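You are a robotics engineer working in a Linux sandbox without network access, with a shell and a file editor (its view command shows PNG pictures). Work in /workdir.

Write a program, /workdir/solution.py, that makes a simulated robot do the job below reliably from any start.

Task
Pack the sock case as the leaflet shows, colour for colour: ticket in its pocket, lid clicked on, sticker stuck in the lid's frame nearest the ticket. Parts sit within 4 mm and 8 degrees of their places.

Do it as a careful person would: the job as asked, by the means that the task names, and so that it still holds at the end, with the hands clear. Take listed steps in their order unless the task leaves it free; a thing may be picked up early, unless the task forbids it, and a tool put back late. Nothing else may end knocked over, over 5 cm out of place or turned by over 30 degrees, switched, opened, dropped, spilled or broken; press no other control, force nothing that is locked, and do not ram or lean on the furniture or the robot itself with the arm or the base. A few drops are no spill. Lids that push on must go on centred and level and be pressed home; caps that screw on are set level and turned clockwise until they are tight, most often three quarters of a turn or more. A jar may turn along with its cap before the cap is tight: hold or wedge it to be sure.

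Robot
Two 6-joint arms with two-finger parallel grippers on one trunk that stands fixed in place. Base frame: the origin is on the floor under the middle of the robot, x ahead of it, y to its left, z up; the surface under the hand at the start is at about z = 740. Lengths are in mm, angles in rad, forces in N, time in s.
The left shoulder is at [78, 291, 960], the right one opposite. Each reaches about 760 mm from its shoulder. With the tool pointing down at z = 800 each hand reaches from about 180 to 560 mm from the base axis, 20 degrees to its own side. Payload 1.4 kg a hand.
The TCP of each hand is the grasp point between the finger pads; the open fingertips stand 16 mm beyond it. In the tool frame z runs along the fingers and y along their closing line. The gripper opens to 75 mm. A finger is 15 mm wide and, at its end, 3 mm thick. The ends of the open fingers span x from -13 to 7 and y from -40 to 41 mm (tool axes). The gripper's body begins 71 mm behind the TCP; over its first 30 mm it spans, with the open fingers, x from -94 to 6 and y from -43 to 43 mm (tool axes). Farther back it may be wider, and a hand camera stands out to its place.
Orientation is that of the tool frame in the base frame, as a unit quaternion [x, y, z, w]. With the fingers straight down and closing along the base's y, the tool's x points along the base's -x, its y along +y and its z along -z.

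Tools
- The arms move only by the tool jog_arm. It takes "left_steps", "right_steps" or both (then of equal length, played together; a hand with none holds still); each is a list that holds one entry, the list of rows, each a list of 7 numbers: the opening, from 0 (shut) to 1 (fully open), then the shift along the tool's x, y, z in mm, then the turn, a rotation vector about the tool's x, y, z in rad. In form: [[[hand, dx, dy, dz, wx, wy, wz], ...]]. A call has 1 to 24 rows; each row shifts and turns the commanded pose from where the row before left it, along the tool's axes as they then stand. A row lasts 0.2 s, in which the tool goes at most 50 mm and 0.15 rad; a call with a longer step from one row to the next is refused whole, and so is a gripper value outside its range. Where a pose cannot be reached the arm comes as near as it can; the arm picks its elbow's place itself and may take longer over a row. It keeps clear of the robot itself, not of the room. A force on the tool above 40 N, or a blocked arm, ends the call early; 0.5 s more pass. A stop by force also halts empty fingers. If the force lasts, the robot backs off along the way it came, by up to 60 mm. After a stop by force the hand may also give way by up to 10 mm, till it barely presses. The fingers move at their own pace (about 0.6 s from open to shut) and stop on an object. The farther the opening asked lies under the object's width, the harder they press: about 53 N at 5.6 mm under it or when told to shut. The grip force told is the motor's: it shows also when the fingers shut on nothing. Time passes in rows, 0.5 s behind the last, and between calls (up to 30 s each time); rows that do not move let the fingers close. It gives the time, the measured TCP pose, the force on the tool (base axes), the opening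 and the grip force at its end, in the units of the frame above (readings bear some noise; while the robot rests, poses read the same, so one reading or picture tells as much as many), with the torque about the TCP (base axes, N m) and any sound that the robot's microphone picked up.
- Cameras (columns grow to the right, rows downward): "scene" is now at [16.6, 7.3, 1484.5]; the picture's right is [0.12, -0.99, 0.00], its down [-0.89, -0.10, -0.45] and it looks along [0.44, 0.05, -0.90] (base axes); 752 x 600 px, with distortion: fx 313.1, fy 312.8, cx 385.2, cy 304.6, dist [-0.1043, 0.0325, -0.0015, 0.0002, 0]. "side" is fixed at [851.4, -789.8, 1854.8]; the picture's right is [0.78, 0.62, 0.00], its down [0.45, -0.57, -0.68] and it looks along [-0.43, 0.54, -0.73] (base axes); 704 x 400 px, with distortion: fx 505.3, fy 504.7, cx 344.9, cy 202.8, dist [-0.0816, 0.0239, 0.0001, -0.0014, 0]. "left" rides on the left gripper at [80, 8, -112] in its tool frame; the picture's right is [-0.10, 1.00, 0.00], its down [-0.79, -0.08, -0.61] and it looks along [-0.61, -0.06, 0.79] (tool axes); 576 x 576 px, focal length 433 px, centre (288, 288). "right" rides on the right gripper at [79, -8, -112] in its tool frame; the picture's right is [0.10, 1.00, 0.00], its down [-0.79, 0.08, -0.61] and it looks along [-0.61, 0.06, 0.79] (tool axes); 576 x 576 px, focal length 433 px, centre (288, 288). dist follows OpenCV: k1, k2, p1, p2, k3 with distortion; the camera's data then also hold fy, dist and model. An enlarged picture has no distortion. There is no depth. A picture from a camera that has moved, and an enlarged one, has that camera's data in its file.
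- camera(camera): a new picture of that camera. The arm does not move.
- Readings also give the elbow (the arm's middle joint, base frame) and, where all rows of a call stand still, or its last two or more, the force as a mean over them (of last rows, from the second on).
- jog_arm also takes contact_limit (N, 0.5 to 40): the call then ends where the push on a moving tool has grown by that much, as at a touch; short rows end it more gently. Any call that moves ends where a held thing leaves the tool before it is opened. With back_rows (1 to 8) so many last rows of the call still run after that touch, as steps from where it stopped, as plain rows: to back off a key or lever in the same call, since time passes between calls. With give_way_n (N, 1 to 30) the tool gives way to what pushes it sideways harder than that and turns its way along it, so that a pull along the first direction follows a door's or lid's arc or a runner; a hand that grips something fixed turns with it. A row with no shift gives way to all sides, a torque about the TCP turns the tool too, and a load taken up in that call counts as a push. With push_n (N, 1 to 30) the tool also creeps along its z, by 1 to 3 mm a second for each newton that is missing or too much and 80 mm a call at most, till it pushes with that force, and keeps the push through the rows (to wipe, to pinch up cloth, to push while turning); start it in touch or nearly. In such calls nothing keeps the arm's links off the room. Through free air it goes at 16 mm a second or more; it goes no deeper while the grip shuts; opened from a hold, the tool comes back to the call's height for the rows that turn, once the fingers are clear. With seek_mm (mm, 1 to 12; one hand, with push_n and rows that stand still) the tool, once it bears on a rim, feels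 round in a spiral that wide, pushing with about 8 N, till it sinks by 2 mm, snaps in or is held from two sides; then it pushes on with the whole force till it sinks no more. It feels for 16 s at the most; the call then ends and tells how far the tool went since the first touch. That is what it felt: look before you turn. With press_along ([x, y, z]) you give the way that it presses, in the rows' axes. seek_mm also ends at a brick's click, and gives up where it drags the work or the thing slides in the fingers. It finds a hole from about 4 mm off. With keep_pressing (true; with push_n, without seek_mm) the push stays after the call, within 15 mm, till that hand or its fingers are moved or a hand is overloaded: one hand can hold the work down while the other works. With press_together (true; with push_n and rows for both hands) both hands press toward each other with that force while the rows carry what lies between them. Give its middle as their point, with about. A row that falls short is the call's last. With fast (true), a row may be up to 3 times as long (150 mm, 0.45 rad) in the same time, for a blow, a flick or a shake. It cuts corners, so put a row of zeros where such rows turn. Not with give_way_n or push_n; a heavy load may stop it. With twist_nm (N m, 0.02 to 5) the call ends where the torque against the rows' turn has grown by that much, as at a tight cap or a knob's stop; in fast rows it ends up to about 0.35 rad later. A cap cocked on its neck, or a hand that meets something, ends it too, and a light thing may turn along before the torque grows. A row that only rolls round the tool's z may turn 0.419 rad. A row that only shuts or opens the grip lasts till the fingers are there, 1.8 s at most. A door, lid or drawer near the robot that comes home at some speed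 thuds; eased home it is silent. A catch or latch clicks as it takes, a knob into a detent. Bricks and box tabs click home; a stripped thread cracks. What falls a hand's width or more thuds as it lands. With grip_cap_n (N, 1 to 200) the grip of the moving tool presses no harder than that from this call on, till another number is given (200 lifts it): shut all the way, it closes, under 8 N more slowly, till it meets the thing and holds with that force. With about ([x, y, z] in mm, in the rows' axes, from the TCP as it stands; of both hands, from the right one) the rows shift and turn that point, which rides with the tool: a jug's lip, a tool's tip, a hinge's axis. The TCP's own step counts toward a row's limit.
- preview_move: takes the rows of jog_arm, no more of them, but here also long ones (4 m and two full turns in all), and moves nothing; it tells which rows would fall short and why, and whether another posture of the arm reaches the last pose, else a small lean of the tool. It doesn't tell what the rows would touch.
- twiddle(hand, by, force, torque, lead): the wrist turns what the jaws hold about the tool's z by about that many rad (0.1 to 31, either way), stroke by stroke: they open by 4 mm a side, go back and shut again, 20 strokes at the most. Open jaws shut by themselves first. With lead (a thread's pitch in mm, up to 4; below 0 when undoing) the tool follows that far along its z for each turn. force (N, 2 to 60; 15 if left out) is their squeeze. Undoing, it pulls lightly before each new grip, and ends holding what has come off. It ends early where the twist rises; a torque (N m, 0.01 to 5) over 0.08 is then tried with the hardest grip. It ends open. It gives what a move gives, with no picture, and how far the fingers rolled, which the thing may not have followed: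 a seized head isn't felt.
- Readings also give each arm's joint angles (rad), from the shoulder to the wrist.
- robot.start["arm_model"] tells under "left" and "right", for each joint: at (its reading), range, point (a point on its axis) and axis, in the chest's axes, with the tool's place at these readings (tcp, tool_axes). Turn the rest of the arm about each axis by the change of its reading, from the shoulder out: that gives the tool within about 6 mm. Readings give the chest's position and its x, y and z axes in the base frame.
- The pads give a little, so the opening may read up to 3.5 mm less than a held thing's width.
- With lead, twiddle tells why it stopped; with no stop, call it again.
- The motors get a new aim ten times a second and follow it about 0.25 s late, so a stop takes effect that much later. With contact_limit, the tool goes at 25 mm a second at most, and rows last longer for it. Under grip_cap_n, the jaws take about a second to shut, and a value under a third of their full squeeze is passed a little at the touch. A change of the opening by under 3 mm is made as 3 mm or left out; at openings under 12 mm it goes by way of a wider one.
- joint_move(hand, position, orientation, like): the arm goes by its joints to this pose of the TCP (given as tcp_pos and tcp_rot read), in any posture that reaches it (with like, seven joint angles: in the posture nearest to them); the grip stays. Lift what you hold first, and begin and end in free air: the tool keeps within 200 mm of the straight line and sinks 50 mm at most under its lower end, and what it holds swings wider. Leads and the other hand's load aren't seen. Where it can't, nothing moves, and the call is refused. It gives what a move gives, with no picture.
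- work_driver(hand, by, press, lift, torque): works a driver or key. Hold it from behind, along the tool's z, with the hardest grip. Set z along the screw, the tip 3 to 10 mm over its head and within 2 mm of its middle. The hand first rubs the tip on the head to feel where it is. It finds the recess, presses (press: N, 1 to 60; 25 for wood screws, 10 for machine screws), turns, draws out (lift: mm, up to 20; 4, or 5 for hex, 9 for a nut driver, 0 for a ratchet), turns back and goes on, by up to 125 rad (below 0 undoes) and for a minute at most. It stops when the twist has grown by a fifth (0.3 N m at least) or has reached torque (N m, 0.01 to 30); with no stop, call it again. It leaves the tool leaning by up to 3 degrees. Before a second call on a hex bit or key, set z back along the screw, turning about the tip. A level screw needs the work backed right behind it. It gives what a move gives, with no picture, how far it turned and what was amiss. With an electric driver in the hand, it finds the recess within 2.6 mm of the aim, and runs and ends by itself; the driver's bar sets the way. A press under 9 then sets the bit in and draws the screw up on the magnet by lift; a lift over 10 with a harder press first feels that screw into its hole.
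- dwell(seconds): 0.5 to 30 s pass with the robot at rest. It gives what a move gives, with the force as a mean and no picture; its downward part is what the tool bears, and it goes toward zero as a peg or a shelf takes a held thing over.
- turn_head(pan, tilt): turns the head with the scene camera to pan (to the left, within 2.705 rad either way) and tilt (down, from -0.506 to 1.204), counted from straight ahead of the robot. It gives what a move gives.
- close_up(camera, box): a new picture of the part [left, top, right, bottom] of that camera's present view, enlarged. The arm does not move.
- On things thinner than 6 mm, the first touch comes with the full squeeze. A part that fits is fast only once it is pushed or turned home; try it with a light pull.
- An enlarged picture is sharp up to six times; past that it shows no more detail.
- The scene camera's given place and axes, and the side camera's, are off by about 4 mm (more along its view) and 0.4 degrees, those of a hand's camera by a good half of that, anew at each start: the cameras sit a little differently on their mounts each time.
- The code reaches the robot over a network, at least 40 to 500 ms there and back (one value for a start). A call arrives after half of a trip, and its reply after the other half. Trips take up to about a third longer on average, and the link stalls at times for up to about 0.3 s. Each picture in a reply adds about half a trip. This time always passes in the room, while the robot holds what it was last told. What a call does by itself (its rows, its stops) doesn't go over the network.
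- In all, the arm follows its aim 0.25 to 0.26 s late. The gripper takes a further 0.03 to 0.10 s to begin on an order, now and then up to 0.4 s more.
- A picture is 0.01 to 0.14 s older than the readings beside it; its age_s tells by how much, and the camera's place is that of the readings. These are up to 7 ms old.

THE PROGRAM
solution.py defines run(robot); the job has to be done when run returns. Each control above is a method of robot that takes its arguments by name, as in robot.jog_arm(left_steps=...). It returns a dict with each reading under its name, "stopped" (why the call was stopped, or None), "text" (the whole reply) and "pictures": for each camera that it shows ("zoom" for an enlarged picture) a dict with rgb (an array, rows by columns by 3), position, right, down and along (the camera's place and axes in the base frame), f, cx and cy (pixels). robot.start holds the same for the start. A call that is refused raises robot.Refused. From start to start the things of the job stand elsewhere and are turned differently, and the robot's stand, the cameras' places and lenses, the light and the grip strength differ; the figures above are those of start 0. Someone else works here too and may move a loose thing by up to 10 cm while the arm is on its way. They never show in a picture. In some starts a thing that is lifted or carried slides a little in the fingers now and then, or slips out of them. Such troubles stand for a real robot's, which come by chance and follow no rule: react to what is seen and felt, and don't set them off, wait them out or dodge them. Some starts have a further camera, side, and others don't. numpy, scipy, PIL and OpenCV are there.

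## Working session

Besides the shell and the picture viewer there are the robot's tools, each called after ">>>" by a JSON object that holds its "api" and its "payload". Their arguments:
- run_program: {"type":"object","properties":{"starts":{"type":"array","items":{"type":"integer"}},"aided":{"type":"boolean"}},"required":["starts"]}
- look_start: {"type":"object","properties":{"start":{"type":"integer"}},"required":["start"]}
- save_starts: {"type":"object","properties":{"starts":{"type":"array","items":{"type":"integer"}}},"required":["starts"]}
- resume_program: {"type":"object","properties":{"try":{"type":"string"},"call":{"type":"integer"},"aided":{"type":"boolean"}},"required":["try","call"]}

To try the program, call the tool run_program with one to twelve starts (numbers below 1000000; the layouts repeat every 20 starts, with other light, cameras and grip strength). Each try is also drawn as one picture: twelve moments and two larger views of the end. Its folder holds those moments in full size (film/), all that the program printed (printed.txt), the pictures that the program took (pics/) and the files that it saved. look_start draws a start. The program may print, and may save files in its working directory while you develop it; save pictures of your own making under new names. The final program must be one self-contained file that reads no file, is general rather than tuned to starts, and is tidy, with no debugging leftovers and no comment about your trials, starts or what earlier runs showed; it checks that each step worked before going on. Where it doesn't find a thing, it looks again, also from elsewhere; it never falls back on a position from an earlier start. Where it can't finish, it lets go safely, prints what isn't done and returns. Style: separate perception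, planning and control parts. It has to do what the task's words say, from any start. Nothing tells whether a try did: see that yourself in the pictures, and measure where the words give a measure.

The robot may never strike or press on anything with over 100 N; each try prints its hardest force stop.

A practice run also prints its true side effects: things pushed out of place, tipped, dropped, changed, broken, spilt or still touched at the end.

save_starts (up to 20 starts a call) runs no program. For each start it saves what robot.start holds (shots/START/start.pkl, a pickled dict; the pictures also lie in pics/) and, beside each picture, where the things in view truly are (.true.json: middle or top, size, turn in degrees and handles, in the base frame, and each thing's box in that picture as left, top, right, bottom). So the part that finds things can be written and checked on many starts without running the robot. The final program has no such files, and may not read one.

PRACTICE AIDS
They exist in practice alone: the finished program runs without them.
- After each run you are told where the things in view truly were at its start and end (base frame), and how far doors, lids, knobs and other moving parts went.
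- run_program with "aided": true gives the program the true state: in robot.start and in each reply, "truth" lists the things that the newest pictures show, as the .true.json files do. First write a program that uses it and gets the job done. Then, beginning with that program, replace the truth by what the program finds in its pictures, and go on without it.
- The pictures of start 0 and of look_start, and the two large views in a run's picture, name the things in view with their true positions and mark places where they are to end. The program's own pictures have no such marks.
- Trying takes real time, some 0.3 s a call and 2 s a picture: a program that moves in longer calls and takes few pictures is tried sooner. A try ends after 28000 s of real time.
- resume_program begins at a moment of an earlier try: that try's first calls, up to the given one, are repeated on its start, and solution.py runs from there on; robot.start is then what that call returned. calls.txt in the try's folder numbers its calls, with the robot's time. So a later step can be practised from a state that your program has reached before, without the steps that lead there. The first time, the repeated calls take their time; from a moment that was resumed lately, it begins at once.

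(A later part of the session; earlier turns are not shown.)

```bash
cd /workdir && ls && wc -l src/*.py && cat dev/build.sh && cat src/a_geometry.py src/b_kinematics.py
```

```text
__pycache__
dev
pics
runs
shots
solution.py
src
start0
view
   92 src/a_geometry.py
   59 src/b_kinematics.py
  247 src/c_view.py
  157 src/d_shapes.py
   57 src/f_calibration.py
   97 src/g_planning.py
  186 src/h_control.py
  191 src/k_job.py
 1086 total
#!/bin/bash
cd /workdir; if [ "$1" = final ]; then cat src/*.py | grep -v '#D$' | cat -s | python3 -c "
import sys,re; s=sys.stdin.read(); s=re.sub(r'\n+(?=(class |def |# ===|# ---))','\n\n\n',s); print(s,end='')" > solution.py; else cat src/*.py > solution.py; [ -n "$1" ] && cat dev/$1 >> solution.py; fi; python3 -m py_compile solution.py
"""Packs the sock case as its leaflet shows: dividers, rolls, ticket, lid and sticker.

Lengths are in mm and poses are 4 x 4 matrices in the base frame. The file has four parts:
geometry, perception, planning and control; the steps of the job come last.
"""
import itertools

import cv2
import numpy as np
from scipy import ndimage
from scipy.optimize import least_squares
from scipy.spatial.transform import Rotation

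# =============================================================================================
# Geometry
# =============================================================================================

X, Y, Z = np.eye(3)
DEG = np.pi / 180


def rot(vector):
    return Rotation.from_rotvec(np.asarray(vector, float)).as_matrix()


def rotvec(R):
    return Rotation.from_matrix(R).as_rotvec()


def skew(v):
    return np.array([[0, -v[2], v[1]], [v[2], 0, -v[0]], [-v[1], v[0], 0]])


def pose(R=None, p=None):
    T = np.eye(4)
    if R is not None:
        T[:3, :3] = R
    if p is not None:
        T[:3, 3] = p
    return T


def shift(x=0.0, y=0.0, z=0.0):
    return pose(p=(x, y, z))


def turn(vector):
    return pose(rot(vector))


def level(x, y, z, yaw=0.0):
    return pose(rot(Z * yaw), (x, y, z))


def inverse(T):
    return pose(T[:3, :3].T, -T[:3, :3].T @ T[:3, 3])


def apply(T, points):
    return np.asarray(points, float) @ T[:3, :3].T + T[:3, 3]


def heading(T):
    return np.arctan2(T[1, 0], T[0, 0])


def difference(A, B):
    """The twist (shift, turn about A's origin, in base axes) that takes pose A to pose B."""
    return np.r_[B[:3, 3] - A[:3, 3], rotvec(B[:3, :3] @ A[:3, :3].T)]


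def displaced(T, twist):
    return pose(rot(twist[3:]) @ T[:3, :3], T[:3, 3] + twist[:3])


def carry(offset):
    """Matrix that restates a twist about a point as a twist about that point plus offset."""
    M = np.eye(6)
    M[:3, 3:] = -skew(offset)
    return M


def orthonormal(R):
    u, _, v = np.linalg.svd(R)
    return u @ v


def tool(yaw=0.0, pitch=0.0, roll=0.0):
    """Fingers down, pointing away from the camera's side by pitch; yaw 0 has the camera at -x."""
    return turn(Z * yaw) @ pose(np.diag([-1.0, 1.0, -1.0])) @ turn(-Y * pitch) @ turn(X * roll)


class Kinematics:
    """Closed-form model of one arm; both arms use the right arm's sense of joint angles."""

    SHOULDER, UPPER, WRIST = 20.0, 264.2, 74.1
    FOREARM = np.array([-60.2, 0.0, 244.9])
    HAND = np.array([44.1, 0.0, 166.4])
    BEND = np.arctan2(-FOREARM[0], FOREARM[2])

    def __init__(self, model):
        self.base = np.array([60.0, np.sign(model["point"][0][1]) * 300.0, 960.0])
        self.limits = np.array(model["range"])[[0, 1, 3, 4, 5, 6]] - np.c_[[0, 0, 0, 0, 1, 0]] * np.pi / 2
        if self.base[1] > 0:
            self.limits[[0, 4, 5]] = -self.limits[[0, 4, 5], ::-1]
        self.limits[2, 0] = self.BEND + 0.15

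    def links(self, q):
        offsets = (self.base, X * self.SHOULDER, Z * self.UPPER, self.FOREARM, Z * self.WRIST, 0 * Z)
        T, frames = np.eye(4), []
        for offset, (i, j), angle in zip(offsets, ((0, 1), (2, 0), (2, 0), (2, 0), (1, 2), (0, 1)), q):
            step = pose(p=offset)
            step[i, i] = step[j, j] = np.cos(angle)
            step[j, i], step[i, j] = np.sin(angle), -np.sin(angle)
            T = T @ step
            frames.append(T)
        return frames

    def forward(self, q):
        return self.links(q)[-1] @ pose(p=self.HAND)

    def jacobian(self, q, point=(0, 0, 0)):
        """Twist of the tool, about a point of the tool, for each joint."""
        frames = self.links(q)
        at = apply(frames[-1], self.HAND + point)
        axes = np.array([T[:3, k] for T, k in zip(frames, (2, 1, 1, 1, 0, 2))])
        return np.vstack([np.cross(axes, at - np.array([T[:3, 3] for T in frames])).T, axes.T])

    def solve(self, T):
        """Joint angles for one pose or an array of poses; out of reach the elbow lies straight."""
        R = T[..., :3, :3]
        wrist = T[..., :3, 3] - R @ self.HAND - self.base
        swing = np.arctan2(wrist[..., 1], wrist[..., 0])
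        c, s = np.cos(swing)[..., None], np.sin(swing)[..., None]
        outward, sideways = c * R[..., 0, :] + s * R[..., 1, :], c * R[..., 1, :] - s * R[..., 0, :]
        lean = np.arctan2(outward[..., 2], R[..., 2, 2]) % (2 * np.pi)
        r = np.hypot(wrist[..., 0], wrist[..., 1]) - self.SHOULDER - self.WRIST * np.sin(lean)
        h = wrist[..., 2] - self.WRIST * np.cos(lean)
        a, b = self.UPPER, np.linalg.norm(self.FOREARM)
        fold = np.arccos(np.clip((r * r + h * h - a * a - b * b) / (2 * a * b), -1, 1))
        shoulder = np.arctan2(r, h) - np.arctan2(b * np.sin(fold), a + b * np.cos(fold))
        elbow = fold + self.BEND
        return np.stack([swing, shoulder, elbow, lean - shoulder - elbow,
                         np.arcsin(np.clip(-sideways[..., 2], -1, 1)),
                         np.arctan2(sideways[..., 0], sideways[..., 1])], -1)

    def room(self, q):
        """The least distance of any joint from its limits."""
        return np.minimum(q - self.limits[:, 0], self.limits[:, 1] - q).min(-1)
```

```bash
cd /workdir && cat src/c_view.py src/d_shapes.py
```

```text
# =============================================================================================
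# Perception: pictures and edge fitting
# =============================================================================================


class View:
    """A picture with its camera; hidden(points) tells which points the robot itself covers."""

    def __init__(self, picture, T=None):
        self.rgb = np.asarray(picture["rgb"])
        axes = np.array([picture["right"], picture["down"], picture["along"]], float).T
        self.reported = pose(orthonormal(axes), picture["position"])
        self.T = self.reported if T is None else T
        self.f = np.array([picture["f"], picture.get("fy", picture["f"])], float)
        self.centre = np.array([picture["cx"], picture["cy"]], float)
        self.k = np.array(picture.get("dist", np.zeros(5)), float)
        self.size = np.array(self.rgb.shape[1::-1])
        self.mask = np.zeros(self.rgb.shape[:2], np.uint8)
        self._maps = {}

    @property
    def eye(self):
        return self.T[:3, 3]

    def project(self, points):
        local = (np.asarray(points) - self.eye) @ self.T[:3, :3]
        n = local[..., :2] / np.maximum(local[..., 2:], 1.0)
        if self.k.any():
            r2 = np.minimum((n * n).sum(-1, keepdims=True), 3.0)
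            n = n * (1 + self.k[0] * r2 + self.k[1] * r2 * r2)
        return n * self.f + self.centre

    def shows(self, uv, margin=3):
        inside = ((uv > margin) & (uv < self.size - margin)).all(-1)
        pixel = np.clip(uv, 0, self.size - 1).astype(int)
        return inside & (self.mask[pixel[..., 1], pixel[..., 0]] == 0)

    def cover(self, points, grow=5):
        """Masks the convex body that these points span."""
        hull = cv2.convexHull(np.clip(self.project(points), -2e4, 2e4).astype(np.int32))
        cv2.fillConvexPoly(self.mask, hull, 1)
        cv2.polylines(self.mask, [hull], True, 1, max(1, 2 * grow))

    def feature(self, kind):
        if kind not in self._maps:
            self._maps[kind] = kind(cv2.GaussianBlur(self.rgb.astype(np.float32), (0, 0), 0.6))
        return self._maps[kind]

    def sample(self, image, points):
        return read_pixels(image, self.project(points))


def read_pixels(image, uv):
    grid = (uv - 0.5).astype(np.float32).reshape(-1, uv.shape[-2], 2)
    values = cv2.remap(image, grid, None, cv2.INTER_LINEAR, borderMode=cv2.BORDER_REPLICATE)
    return values.reshape(uv.shape[:-1] + image.shape[2:])


def whiteness(rgb):
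    return np.log(rgb.min(-1) + 8)


def brightness(rgb):
    return np.log(rgb.mean(-1) + 8)


def warmth(rgb):
    return np.log((rgb[..., 0] + 15) / (rgb[..., 2] + 15))


def tan(rgb):
    return np.log(rgb[..., 0] + 8) + 0.5 * warmth(rgb)


def blueness(rgb):
    return -warmth(rgb)


def edge(a, b, falling, step=4.0, trim=0.0):
    """Samples (point, direction, way in which the feature falls) along a straight edge."""
    a, b = np.asarray(a, float), np.asarray(b, float)
    length = np.linalg.norm(b - a)
    count = max(2, int((length - 2 * trim) / step) + 1)
    along = np.linspace(trim, length - trim, count)[:, None]
    direction = (b - a) / length
    return np.hstack([a + along * direction, np.tile(np.r_[direction, falling], (count, 1))])


def project_edges(view, edges, T):
    """Base points, pixels and pixel normals (toward the falling side) of edge samples."""
    points = apply(T, edges[:, :3])
    uv = view.project(points)
    tangent = view.project(points + edges[:, 3:6] @ T[:3, :3].T) - uv
    falling = view.project(points + edges[:, 6:9] @ T[:3, :3].T) - uv
    normal = np.c_[-tangent[:, 1], tangent[:, 0]]
    normal /= np.linalg.norm(normal, axis=1, keepdims=True) + 1e-9
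    return points, uv, normal * np.where((normal * falling).sum(1) < 0, -1, 1)[:, None]


def edge_offsets(image, uv, normal, reach, contrast):
    """How far along each normal the nearest clear fall of the image lies (NaN for none)."""
    steps = np.arange(-reach - 2, reach + 2.5)
    across = uv[:, None] + steps[None, :, None] * normal[:, None]
    tangent = normal[:, None, ::-1] * [-1, 1]
    profile = sum(read_pixels(image, across + k * tangent) for k in (-2, 0, 2)) / 3
    fall = profile[:, :-2] - profile[:, 2:]
    middle, steps = fall[:, 1:-1], steps[2:-2]
    peak = (middle >= fall[:, :-2]) & (middle > fall[:, 2:]) & (middle > contrast)
    score = np.where(peak, np.sqrt(np.abs(middle)) * (1 - 0.6 * (steps / reach) ** 2), 0)
    best, row = score.argmax(1), np.arange(len(uv))
    a, b, c = fall[row, best], fall[row, best + 1], fall[row, best + 2]
    offset = steps[best] + 0.5 * (a - c) / np.minimum(a - 2 * b + c, -1e-6)
    return np.where(score.max(1) > 0, offset, np.nan)


class Shape:
    """A thing's visible edges as a function of the eye's place in the thing's frame."""

    def __init__(self, edges, feature, contrast=0.05):
        self.edges, self.feature, self.contrast = edges, feature, contrast

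    def seen_from(self, view, T):
        return self.edges(apply(inverse(T), view.eye))


class Fit:
    """A fitted pose, its twist covariance, the share of edges that agree and their number."""

    def __init__(self, T, cov, share, count):
        self.T, self.cov, self.share, self.count = T, cov, share, count

    def doubt(self, point=(0, 0, 0)):
        """Standard deviations in base axes of a point of the thing."""
        M = carry(self.T[:3, :3] @ np.asarray(point, float))[:3]
        return np.sqrt(np.diag(M @ self.cov @ M.T))


def refine(views, shape, T0, root, x=None, reaches=(8, 5, 3, 2, 2), noise=1.0):
    """Fits the pose displaced(T0, root @ x), x standard normal, to the edges in the views."""
    x = np.zeros(root.shape[1]) if x is None else x.copy()
    for reach in reaches:
        T = displaced(T0, root @ x)
        rows, offsets = [], []
        for view in views:
            points, uv, normal = project_edges(view, shape.seen_from(view, T), T)
            shown = view.shows(uv)
            if not shown.any():
                continue
            points, uv, normal = points[shown], uv[shown], normal[shown]
            slope = np.stack([((view.project(points + 0.1 * axis) - uv) * normal).sum(1) * 10
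                              for axis in np.eye(3)], 1)
            rows.append(np.hstack([slope, np.cross(points - T[:3, 3], slope)]) @ root)
            offsets.append(edge_offsets(view.feature(shape.feature), uv, normal, reach,
                                        shape.contrast))
        if not rows:
            return Fit(T, root @ root.T, 0.0, 0)
        offsets = np.concatenate(offsets)
        found = np.isfinite(offsets)
        J, r = np.vstack(rows)[found], offsets[found]
        step = np.zeros_like(x)
        for scale in np.geomspace(reach, max(0.5, reach / 6), 6):
            weight = 1 / (1 + ((r - J @ step) / scale) ** 2) ** 2 / noise ** 2
            information = J.T @ (J * weight[:, None]) + np.eye(len(x))
            step = np.linalg.solve(information, J.T @ (weight * r) - x)
        x += step
    count = int((np.abs(r - J @ step) < 1).sum())
    cov = root @ np.linalg.solve(information, root.T)
    return Fit(displaced(T0, root @ x), cov, count / len(offsets), count)


def edge_distances(view, shape, bins=12):
    """For each direction of fall, every pixel's distance from an edge that falls that way."""
    key = (shape.feature, shape.contrast)
    if key not in view._maps:
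        image = view.feature(shape.feature)
        dx, dy = (cv2.Sobel(image, cv2.CV_32F, *order) / 4 for order in ((1, 0), (0, 1)))
        gain = 200 / shape.contrast
        ridge = cv2.Canny(*(np.clip(d * gain, -3e4, 3e4).astype(np.int16) for d in (dx, dy)),
                          300, 500, L2gradient=True) > 0
        way = np.arctan2(-dy, -dx)
        view._maps[key] = np.stack([cv2.distanceTransform(
            (~(ridge & (np.cos(way - 2 * np.pi * k / bins) > np.cos(1.5 * np.pi / bins)))
             ).astype(np.uint8), cv2.DIST_L2, 3) for k in range(bins)])
    return view._maps[key]


def search(view, shape, T0, root, draws=6000, keep=4, first=14.0):
    """Annealed random search for the x (as in refine) whose edges lie nearest the picture's."""
    rng = np.random.default_rng(0)
    distances = edge_distances(view, shape)
    edges = shape.seen_from(view, T0)
    edges = edges[np.linspace(0, len(edges) - 1, min(len(edges), 110)).astype(int)]
    points, uv, normal = project_edges(view, edges, T0)
    ways = edges[:, 3:6] @ T0[:3, :3].T
    tangent = view.project(points + ways) - uv
    ways *= np.sign(tangent[:, 0] * normal[:, 1] - tangent[:, 1] * normal[:, 0])[:, None]

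    def cost(xs, limit):
        twists = xs @ root.T
        turns = Rotation.from_rotvec(twists[:, 3:]).as_matrix().transpose(0, 2, 1)
        moved = (points - T0[:3, 3]) @ turns + (T0[:3, 3] + twists[:, None, :3])
        at = view.project(moved)
        way = view.project(moved + ways @ turns) - at
        angle = np.arctan2(way[..., 0], -way[..., 1]) / (2 * np.pi) * len(distances)
        pixel = np.clip(at, 0, view.size - 1).astype(int)
        gap = distances[np.round(angle).astype(int) % len(distances), pixel[..., 1], pixel[..., 0]]
        miss = np.where(view.shows(at), np.minimum(gap / limit, 1), 0.6)
        return miss.mean(1) + 0.002 * (xs * xs).sum(1)

    xs = rng.normal(size=(draws, root.shape[1]))
    slope = np.stack([(view.project(apply(displaced(T0, 0.01 * column), edges[:, :3])) - uv)
                      .ravel() * 100 for column in root.T], 1) / np.sqrt(len(edges))
    stiffness = slope.T @ slope
    for limit in np.geomspace(first, 3, 6):
        order = np.argsort(cost(xs, limit))
        seeds = distinct(xs[order[:600]], stiffness, limit / 2, 40)
        cov = np.linalg.inv(stiffness / (limit / 3) ** 2 + 4 * np.eye(len(stiffness)))
        noise = rng.normal(size=(len(seeds), 50, len(cov))) @ np.linalg.cholesky(cov).T
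        noise[:, 0] = 0
        xs = (seeds[:, None] + noise).reshape(-1, len(cov))
    return distinct(xs[np.argsort(cost(xs, 3))[:600]], stiffness, 4, keep)


def distinct(xs, metric, apart, count):
    """The first few of xs that lie more than apart from each other."""
    chosen = []
    while len(xs) and len(chosen) < count:
        chosen.append(xs[0])
        gap = xs - xs[0]
        xs = xs[((gap @ metric) * gap).sum(1) > apart ** 2]
    return np.array(chosen)


def locate(view, shape, T0, root, **options):
    """Searches for a shape round a pose and returns the best refined fit."""
    fits = [refine([view], shape, T0, root, x, reaches=(6, 4, 3, 2, 2))
            for x in search(view, shape, T0, root, **options)]
    return max(fits, key=lambda fit: fit.count)


def spread(x=0.0, y=0.0, z=0.0, roll=0.0, pitch=0.0, yaw=0.0, axes=None):
    """Square root of a twist covariance, from deviations in mm and degrees along some axes."""
    sigma = np.array([x, y, z, roll * DEG, pitch * DEG, yaw * DEG])
    root = np.diag(sigma)[:, sigma > 0]
    return root if axes is None else np.kron(np.eye(2), axes[:3, :3]) @ root


# ---------------------------------------------------------------------------------------------
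# The things of the job. Each frame stands on the thing's underside, in its middle; the case's
# x points from the ticket pocket to the back wall, and a card's x is its normal.
# ---------------------------------------------------------------------------------------------

TABLE, MAT = 740.0, 749.0
CASE_INNER, CASE_OUTER, CASE_FLANGE = (86.05, 114.9), (88.8, 117.85), (95.15, 124.15)
CASE_FLOOR, CASE_RIM, FLANGE_TOP, FLANGE_FOOT = 3.0, 47.5, 36.7, 35.3
POCKET_FRONT, POCKET_HALF, POCKET_TOP = -110.95, 31.15, 25.5
SLOT_X, SLOT_HALF = (-107.7, -103.9), 27.3


def side_edge(axis, sign, half, z, falling, trim=8.0, step=5.0):
    """The edge along one side of a level rectangle."""
    out, along = np.eye(3)[axis] * sign, np.eye(3)[1 - axis] * half[1 - axis]
    middle = out * half[axis] + Z * z
    return edge(middle - along, middle + along, out * falling, step, trim)


def silhouette(axis, sign, eye, candidates):
    """Of stacked rectangles (half sizes, height), the one that outlines this side."""
    return max(candidates, key=lambda c: (c[0][axis] - sign * eye[axis]) / max(eye[2] - c[1], 1))


def case_edges(eye):
    layers = [(CASE_OUTER, CASE_RIM), (CASE_FLANGE, FLANGE_TOP), (CASE_FLANGE, FLANGE_FOOT),
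              (CASE_OUTER, 0.0)]
    edges = []
    for axis, sign in itertools.product((0, 1), (1, -1)):
        outline = side_edge(axis, sign, *silhouette(axis, sign, eye, layers), 1)
        if (axis, sign) == (0, -1):
            outline = outline[np.abs(outline[:, 1]) > POCKET_HALF + 8]
        edges += [outline, side_edge(axis, sign, CASE_INNER, CASE_RIM, -1, step=8.0)]
    if (eye[0] + CASE_FLANGE[0]) * (FLANGE_TOP - POCKET_TOP) < 6 * (eye[2] - FLANGE_TOP):
        for x, falling in zip(SLOT_X, (X, -X)):
            edges.append(edge((x, -SLOT_HALF, POCKET_TOP), (x, SLOT_HALF, POCKET_TOP), falling, 5, 3))
        for y in (-POCKET_HALF, POCKET_HALF):
            edges.append(edge((-102, y, POCKET_TOP), (POCKET_FRONT, y, POCKET_TOP), Y * np.sign(y), 2, 1.5))
    if eye[0] > POCKET_FRONT:
        edges.append(edge((POCKET_FRONT, -POCKET_HALF, POCKET_TOP),
                          (POCKET_FRONT, POCKET_HALF, POCKET_TOP), -X, 5, 3))
    return np.vstack(edges)


CASE = Shape(case_edges, whiteness, 0.04)


def moved_edges(edges, T):
    R = T[:3, :3].T
    return np.hstack([apply(T, edges[:, :3]), edges[:, 3:6] @ R, edges[:, 6:9] @ R])


def box_outline(eye, low, high, step=4.0, trim=1.5):
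    """The edges of a box that part a face seen from the eye from one that isn't."""
    bounds, edges = np.array([low, high], float), []
    for (a, b), i, j in itertools.product(((0, 1), (0, 2), (1, 2)), (0, 1), (0, 1)):
        seen_a, seen_b = ((eye[k] - bounds[n, k]) * (2 * n - 1) > 0 for k, n in ((a, i), (b, j)))
        if seen_a != seen_b:
            ends = bounds.copy()
            ends[:, a], ends[:, b] = bounds[i, a], bounds[j, b]
            out = np.eye(3)[a] * (2 * i - 1) + np.eye(3)[b] * (2 * j - 1)
            edges.append(edge(*ends, out, step, min(trim, np.abs(ends[1] - ends[0]).max() / 4)))
    return np.vstack(edges)


class Card:
    """A divider or the ticket: its size, its slot in the rack and how it shows in pictures."""

    def __init__(self, name, length, height, slot, racked, held):
        self.name, self.length, self.height, self.slot = name, length, height, slot
        self.low, self.high = np.array([-1, -length / 2, 0]), np.array([1, length / 2, height])
        self.racked = Shape(self.racked_edges, racked, 0.04)
        self.held = Shape(lambda eye: box_outline(eye, self.low, self.high, 2.0), held, 0.04)

    def corners(self):
        return np.array(list(itertools.product(*zip(self.low, self.high))))

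    def racked_edges(self, eye):
        outline = box_outline(eye, self.low, self.high, 3.0)
        clear = (np.abs(outline[:, 1]) > RACK_HALF[1] + 8) | (outline[:, 2] > RACK_TOP - RACK_FLOOR)
        top = [edge((x, self.low[1], self.height), (x, self.high[1], self.height), X * x, 7, 2)
               for x in (-1, 1)]
        return np.vstack([outline[clear & (outline[:, 2] < self.height)]] + top)


RACK_HALF, RACK_TOP, RACK_FLOOR = (72.5, 60.0), 17.0, 4.0
LONG_DIVIDERS = [Card("long divider", 228.0, 42.0, x, tan, warmth) for x in (62.5, 37.5)]
SHORT_DIVIDERS = [Card("short divider", 169.0, 42.0, x, tan, warmth) for x in (12.5, -12.5, -37.5)]
TICKET = Card("ticket", 52.0, 66.0, -62.5, whiteness, whiteness)


def rack_shape(cards):
    """The rack with these dividers in it."""
    def edges(eye):
        slots = [shift(card.slot, 0, RACK_FLOOR) for card in cards]
        parts = [moved_edges(card.racked_edges(apply(inverse(slot), eye)), slot)
                 for card, slot in zip(cards, slots)]
        base = box_outline(eye, (-RACK_HALF[0], -RACK_HALF[1], 0), (*RACK_HALF, RACK_TOP))
        return np.vstack(parts + [base[base[:, 0] > max([c.slot + 25 for c in cards] + [-99])],
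                                  base[base[:, 0] < min([c.slot - 20 for c in cards] + [-99])]])
    return Shape(edges, tan, 0.04)


LID_HALF, LID_TOP, LID_SEAT = (92.3, 121.3), 39.5, FLANGE_TOP
FRAME_X, FRAME_HALF, FRAME_LINE = 52.0, (27.2, 42.2), 0.8
HANDLE_HALF, HANDLE_HEIGHT = (6.0, 44.5), 19.5


def lid_edges(eye):
    edges = []
    for x, axis, sign, falling in itertools.product((-FRAME_X, FRAME_X), (0, 1), (1, -1), (1, -1)):
        line = side_edge(axis, sign, np.add(FRAME_HALF, falling * FRAME_LINE), LID_TOP, falling, 4)
        edges.append(moved_edges(line, shift(x)))
    return np.vstack(edges)


def handle_edges(eye):
    return box_outline(eye, (-HANDLE_HALF[0], -HANDLE_HALF[1], LID_TOP),
                       (*HANDLE_HALF, LID_TOP + HANDLE_HEIGHT - 1), trim=3)


LID = Shape(lid_edges, blueness, 0.03)
HANDLE = Shape(handle_edges, blueness, 0.06)

STICKER_HALF, BLOCK_HALF, BLOCK_TOP = (22.0, 35.0), (30.0, 44.5), 50.0
STICKER = Shape(lambda eye: np.vstack([side_edge(axis, sign, STICKER_HALF, 0, 1, 2, 2.5) for axis, sign
                                       in itertools.product((0, 1), (1, -1))]), whiteness, 0.1)
BLOCK = Shape(lambda eye: box_outline(eye, (-BLOCK_HALF[0], -BLOCK_HALF[1], 0),
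                                      (*BLOCK_HALF, BLOCK_TOP - 0.5), trim=4), warmth, 0.1)


def finger_corners(gap, sign):
    """One finger's outline in the tool frame: the pad's far side, then the back from the tip."""
    corners = np.array([(-32.3, 0, -20), (-16.4, 0, 4), (-5.4, 0, 16), (5.8, 0, 16),
                        (5.8, 2.7, 16), (5.8, 7.2, -10), (6.7, 16.3, -35)])
    return (corners + Y * (gap / 2 + 0.75)) * [1, sign, 1]


def finger_shape(gap):
    edges = []
    for sign in (1, -1):
        corners = finger_corners(gap, sign)
        ways = (sign * Y, sign * Y, sign * Y, -Z, -sign * Y, -sign * Y)
        edges += [edge(a, b, way, 2.5, 0.8) for a, b, way in zip(corners, corners[1:], ways)]
    return Shape(lambda eye: np.vstack(edges), brightness, 0.08)


def cover_gripper(view, hand, gap):
    """Masks the fingers and the gripper's body in the picture of the hand at this pose."""
    for sign in (1, -1):
        corners = finger_corners(gap, sign)
        root = [(-70, sign * gap / 2, -70), (8, sign * (gap / 2 + 36), -70)]
        view.cover(apply(hand, np.vstack([corners[:-1], root[0], corners[-2] - 50 * Z])), 7)
        view.cover(apply(hand, np.vstack([corners[-2:], root])), 7)
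    view.cover(apply(hand, [(x, y, z) for x, z in ((14, -66), (-60, -95)) for y in (-90, 90)]))
```

```bash
cd /workdir && cat src/f_calibration.py src/g_planning.py src/h_control.py
```

```text
class Calibration:
    """Where a hand truly is at given joint readings, learnt from its camera's views of the case."""

    OFFSETS = np.array([1.0, 1.5, 1.5, 3.0, 3.0, 3.0]) * DEG
    SAG = np.array([0.6, 0.6, 0.6, 0.6]) * DEG
    STAND = np.array([5.0, 5.0, 3.0, 0.3 * DEG, 0.3 * DEG, 0.3 * DEG])
    MOUNT = np.array([0.4, 0.4, 0.4, 0.3 * DEG, 0.3 * DEG, 0.3 * DEG])
    SCATTER = np.array([0.6, 0.6, 0.6, 0.2 * DEG, 0.2 * DEG, 0.2 * DEG])
    SIGMA = np.r_[OFFSETS, SAG, STAND, MOUNT]

    def __init__(self, kinematics):
        self.kinematics = kinematics
        self.x = np.zeros(len(self.SIGMA))
        self.root = np.eye(len(self.SIGMA))
        self.seen = []

    @property
    def offsets(self):
        return self.x[:6] * self.OFFSETS

    def hand(self, q, x=None):
        offsets, sag, stand, mount = np.split((self.x if x is None else x) * self.SIGMA, (6, 10, 16))
        levers = -self.kinematics.jacobian(q, (-44, 0, -100))[2, 1:5] / (400, 300, 140, 70)
        T = self.kinematics.forward(q + offsets + np.r_[0, sag * levers, 0])
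        base = pose(p=self.kinematics.base)
        return displaced(base, stand) @ inverse(base) @ T @ pose(rot(mount[3:]), mount[:3])

    def joints(self, T):
        """The joint readings at which the hand is truly at T."""
        aim = self.kinematics.solve(T)
        q = aim - self.offsets
        for _ in range(3):
            q = q + aim - self.kinematics.solve(self.hand(q))
        return q

    def doubt(self, q):
        """Square root of the covariance of the hand's twist."""
        T = self.hand(q)
        slope = np.stack([difference(T, self.hand(q, self.x + 0.01 * column)) * 100
                          for column in self.root.T], 1)
        return np.linalg.cholesky(slope @ slope.T + np.diag(self.SCATTER ** 2))

    def learn(self, q, T, cov):
        self.seen.append((q, T, np.linalg.inv(np.linalg.cholesky(cov + np.diag(self.SCATTER ** 2)))))
        result = least_squares(lambda x: np.concatenate(
            [x] + [weight @ difference(T, self.hand(q, x)) for q, T, weight in self.seen]), self.x)
        self.x = result.x
        self.root = np.linalg.cholesky(np.linalg.inv(result.jac.T @ result.jac))


def corrected_eye(view, seen):
    """The pose that puts the scene camera's case level on the mat, and the correction for it."""
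    ray = seen[:3, 3] - view.eye
    case = level(*(view.eye + ray * (MAT - view.eye[2]) / ray[2]), heading(seen))
    return case, case @ inverse(seen)


# =============================================================================================
# Planning
# =============================================================================================


def lattice(xs, ys, zs):
    return np.array(list(itertools.product(xs, ys, zs)), float)


GRIPPER_BODY = np.vstack([
    lattice((-94, -69, -44, -19, 6), (-43, -21, 0, 21, 43), (-71, -86, -101)),
    lattice((-76, -44, -12), (-32, 0, 32), (-125, -150, -175, -200)),
    lattice((30, 60), (-25, 0, 25), (-112,)),
    [(x, y, z) for x, z in ((97, -99), (111, -117), (77, -143)) for y in (-30, 0, 30)]])


class Obstacle:
    """An upright box, which a radius widens and rounds in plan."""

    def __init__(self, T, half, height, radius=0.0):
        self.T, self.half, self.height, self.radius = T, np.array(half, float), height, radius

    def distance(self, points):
        local = apply(inverse(self.T), points)
        beyond = np.abs(local[..., :2]) - self.half
        plan = (np.linalg.norm(np.maximum(beyond, 0), axis=-1) + np.minimum(beyond.max(-1), 0)
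                - self.radius)
        up = np.abs(local[..., 2] - self.height / 2) - self.height / 2
        return np.hypot(np.maximum(plan, 0), np.maximum(up, 0)) + np.minimum(np.maximum(plan, up), 0)


BASE_PLATE = Obstacle(shift(0, 0, 850), (150, 400), 50)
TABLE_TOP = Obstacle(shift(0, 0, 0), (2000, 2000), MAT)


def clearance(poses, points, obstacles):
    """For each hand pose, the least distance of these tool points from the obstacles."""
    placed = points @ np.swapaxes(poses[..., :3, :3], -1, -2) + poses[..., None, :3, 3]
    return np.min([obstacle.distance(placed).min(-1) for obstacle in obstacles], 0)


def merit(arm, routes, obstacles):
    """How well an arm can take each route (an array of hand poses): 1 is easy, 0 is just so."""
    room = arm.room(routes).min(-1)
    free = clearance(routes, GRIPPER_BODY, obstacles + [BASE_PLATE, TABLE_TOP]).min(-1)
    return np.minimum(np.minimum((room - 0.05) / 0.25, (free - 3) / 15), 1)


def best_route(arms, options, obstacles):
    """Of options (cost, hand poses, choice) the best: its merit, the arm and the choice."""
    routes = np.array([route for _, route, _ in options])
    costs = np.array([cost for cost, _, _ in options])
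    best = None
    for rank, arm in enumerate(arms):
        merits = merit(arm, routes, obstacles)
        scores = np.where(merits > 0, merits - costs - 0.3 * rank, merits - 9)
        k = int(scores.argmax())
        if best is None or scores[k] > best[0]:
            best = (scores[k], merits[k], arm, options[k][2])
    return best[1:]


def raised(T, height):
    return shift(z=height) @ T


def plan_view(arm, target, yaw, distance, obstacles, lowest=880.0):
    """A hand pose, near the given yaw and distance, whose camera looks at the target."""
    sight = np.array([-0.5, 0.0, 0.866])
    options = []
    for swing, pitch, farther in itertools.product((0, -15, 15, -30, 30, -50, 50), range(-20, 41, 5),
                                                   (0, -30, 40, 80, 130)):
        T = tool(yaw + swing * DEG, pitch * DEG)
        T[:3, 3] = target - T[:3, :3] @ (sight * (distance + farther) + arm.mount[:3, 3])
        if T[2, 3] >= lowest:
            options.append((abs(swing) / 60 + abs(pitch - 10) / 100 + abs(farther) / 200, [T], T))
    good, _, T = best_route([arm], options, obstacles)
    return T if good > 0 else None


def card_grasp(card, end, pitch, inset):
    """The hand on a card's top edge, inset from one end, with its camera beyond that end."""
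    return shift(0, end * (card.length / 2 - inset), card.height - 3) @ tool(-end * np.pi / 2, pitch)


def plan_divider(arms, card, source, target, obstacles):
    """The arm, the grasp and the way round in which a divider is best taken to its place."""
    options = []
    for end, flip, pitch, inset in itertools.product((1, -1), (0, np.pi), range(-15, 41, 5), (30, 42)):
        if inset > 30 and card.length < 200:
            continue
        grasp, place = card_grasp(card, end, pitch * DEG, inset), target @ turn(Z * flip)
        route = [source @ grasp, raised(source @ grasp, 50), place @ grasp, raised(place @ grasp, 70)]
        options.append((abs(pitch - 10) / 100 + (inset - 30) / 100, route, (grasp, place)))
    return best_route(arms, options, obstacles)


# =============================================================================================
# Control
# =============================================================================================


class Trouble(Exception):
    """A step didn't go as it should."""


def reading(reply, side):
    return pose(Rotation.from_quat(reply[side + "_tcp_rot"]).as_matrix(), reply[side + "_tcp_pos"])


class Arm:
    """One arm, moved in true poses; its joints' friction is met by commanding past each aim."""

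    FRICTION = np.array([5.5, 23.0, 14.0, 13.0, 12.0, 12.0]) * 1e-3
    FULL_GAP = 75.0

    def __init__(self, robot, side):
        self.robot, self.side = robot, side
        self.kinematics = Kinematics(robot.start["arm_model"][side])
        self.calibration = Calibration(self.kinematics)
        self.command = reading(robot.start, side)
        self.given_mount = inverse(self.command) @ View(robot.start["pictures"][side]).T
        self.mount = self.given_mount
        self.opening = 1.0
        self.lead = np.array([-self.FRICTION, self.FRICTION])
        self.way = np.zeros(6)
        self.note(robot.start)

    def note(self, reply):
        self.q = self.kinematics.solve(reading(reply, self.side))
        self.gap = reply[self.side + "_finger_gap"]
        self.force = np.array(reply[self.side + "_ft_force"])
        self.text = reply.get("text", "")

    @property
    def pose(self):
        return self.calibration.hand(self.q)

    def room(self, poses):
        return self.kinematics.room(self.kinematics.solve(poses) - self.calibration.offsets)

    def look(self, box=None):
        """A picture from the hand's camera, posed where that truly is, the gripper masked."""
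        if box is None:
            view = View(self.robot.camera(camera=self.side)["pictures"][self.side])
            self.q = self.kinematics.solve(view.reported @ inverse(self.given_mount))
        else:
            view = View(self.robot.close_up(camera=self.side, box=box)["pictures"]["zoom"])
        view.T = (self.pose @ self.mount @ inverse(self.given_mount)
                  @ inverse(self.kinematics.forward(self.q)) @ view.reported)
        cover_gripper(view, self.pose, self.gap)
        return view

    def doubt(self, point):
        """Square root of the covariance of the error with which a thing at this point is seen."""
        return 1.3 * carry(point - self.pose[:3, 3]) @ self.calibration.doubt(self.q)

    def jog(self, rows, **options):
        reply = self.robot.jog_arm(**{self.side + "_steps": [rows]}, **options)
        self.note(reply)
        for line in self.text.split("\n"):  #D
            if not line.startswith(("left", "right", "time_s", "chest", "head")): print("   !", line[:300])  #D
        return reply

    def send(self, aims, **options):
        """Commands these joint angles one after the other, in rows of the tool's own axes."""
        limits, rows = self.kinematics.limits, []
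        for q in aims:
            aim = self.kinematics.forward(np.clip(q, limits[:, 0] + 0.02, limits[:, 1] - 0.02))
            twist = difference(self.command, aim)
            count = int(max(np.linalg.norm(twist[:3]) / 48, np.linalg.norm(twist[3:]) / 0.145)) + 1
            for _ in range(count):
                axes = self.command[:3, :3].T / count
                rows.append([self.opening, *(axes @ twist[:3]).tolist(), *(axes @ twist[3:]).tolist()])
                self.command = displaced(self.command, twist / count)
        for first in range(0, len(rows), 24):
            stopped = self.jog(rows[first:first + 24], **options)["stopped"]
            if stopped:
                self.rest()
                raise Trouble(f"the {self.side} arm was stopped: {stopped}")

    def rest(self):
        """Takes the pose that the arm has come to as its command."""
        self.command, self.way = self.kinematics.forward(self.q), np.zeros(6)

    def leads(self):
        return np.where(self.way > 0, self.lead[1], np.where(self.way < 0, self.lead[0],
                                                             self.lead.mean(0)))

    def follow(self, path, free=True, **options):
        """Follows joint angles; in free air it learns how far the joints trail their commands."""
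        if min(self.kinematics.room(np.array(path))) < min(0.0, self.kinematics.room(self.q)):
            raise Trouble(f"the {self.side} arm can't reach there")
        last, run, aims = self.q.copy(), np.zeros(6), []
        for q in path:
            step = np.where(np.abs(q - last) > 0.0015, q - last, 0)
            run = np.where(step * self.way < 0, 0, run) + np.abs(step)
            self.way = np.where(step != 0, np.sign(step), self.way)
            last += step
            aims.append(q + self.leads())
        self.send(aims + aims[-1:] * 2, **options)
        if free:
            trail = self.way * np.clip(self.way * (aims[-1] - self.q), 0, 2 * self.FRICTION)
            for side, way in zip(self.lead, (-1, 1)):
                side += np.where((run > 0.02) & (self.way == way), 0.4 * (trail - side), 0)

    def line(self, start, end, step):
        twist = difference(start, end)
        count = int(max(np.linalg.norm(twist[:3]) / step, np.linalg.norm(twist[3:]) * 250 / step)) + 1
        return [self.calibration.joints(displaced(start, twist * (k + 1) / count)) for k in range(count)]

    def move(self, *poses, step=20.0, **options):
        """Moves the hand in straight lines through these poses."""
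        path = []
        for start, end in zip((self.pose,) + poses, poses):
            path += path[-1:] + self.line(start, end, step)
        self.follow(path, **options)

    def travel(self, T, height):
        """Takes the hand up to a height, round to over the pose and down to it."""
        start, end = (self.highest(P, max(height, P[2, 3])) for P in (self.pose, T))
        qa, qb = self.calibration.joints(start), self.calibration.joints(end)
        count = int(max(np.linalg.norm(difference(start, end)[:3]) / 30, np.abs(qb - qa).max() / 0.11)) + 1
        path = self.line(self.pose, start, 20.0)
        path += path[-1:]
        for share in np.linspace(0, 1, count + 1)[1:]:
            q = qa + (qb - qa) * share
            P = self.calibration.hand(q)
            floor = start[2, 3] + (end[2, 3] - start[2, 3]) * share
            path.append(q if P[2, 3] >= floor else self.calibration.joints(self.highest(P, floor)))
        self.follow(path + path[-1:] + self.line(end, T, 20.0))

    def highest(self, T, height):
        """The pose straight over T that comes nearest to the height."""
        poses = np.array([raised(T, up) for up in np.linspace(0, height - T[2, 3], 20)])
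        fits = self.room(poses) > min(0.06, self.room(T) - 0.001)
        return poses[np.flatnonzero(np.cumprod(fits))[-1]]

    def settle(self, T, within, point=(0, 0, 0), axes=np.eye(4), tries=10):
        """Creeps to a pose till a point of the hand is within (mm, degrees; along axes) of its aim."""
        weight = np.kron(np.eye(2), axes[:3, :3].T) / (np.array(within) * np.repeat((1, DEG), 3))[:, None]
        at = pose(p=point)
        for attempt in range(tries + 1):
            error = weight @ difference(self.pose @ at, T @ at)
            if np.abs(error).max() < 1 or attempt == tries:
                print("     settle", attempt, np.round(error * within, 1))  #D
                return np.abs(error).max() < 1
            J = weight @ self.kinematics.jacobian(self.q, point)
            active = np.ones(6, bool)
            for _ in range(2):
                A = J * active
                step = np.linalg.solve(A.T @ A + np.eye(6) / 0.012 ** 2, A.T @ error)
                active &= (step * self.way > 0) | (np.abs(step) > 0.0012)
            step = 0.8 * step * active
            turned = active & (step * self.way <= 0)
            self.way = np.where(turned, np.sign(step), self.way)
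            push = np.where(turned, 0.9 * self.leads(), self.kinematics.solve(self.command) - self.q)
            self.send([self.q + np.clip(push, -2 * self.FRICTION, 2 * self.FRICTION) + step] * 2)

    def grip(self, gap, force=200.0):
        self.opening = min(gap / self.FULL_GAP, 1.0)
        self.jog([[self.opening, 0, 0, 0, 0, 0, 0]] * 3, grip_cap_n=force)


class SceneCamera:
    """Close-ups from the head's camera, posed where that truly is."""

    def __init__(self, robot):
        self.robot = robot
        self.whole = View(robot.start["pictures"]["scene"])
        self.correction = np.eye(4)

    def look(self, T, half, height=60.0):
        """A close-up of the box that stands on the pose."""
        corners = apply(inverse(self.correction) @ T,
                        lattice((-half[0], 0, half[0]), (-half[1], 0, half[1]), (0, height)))
        uv = np.clip(self.whole.project(corners), 0, self.whole.size)
        box = np.r_[uv.min(0), uv.max(0)].tolist()
        view = View(self.robot.close_up(camera="scene", box=box)["pictures"]["zoom"])
        view.T = self.correction @ view.reported
        return view
```

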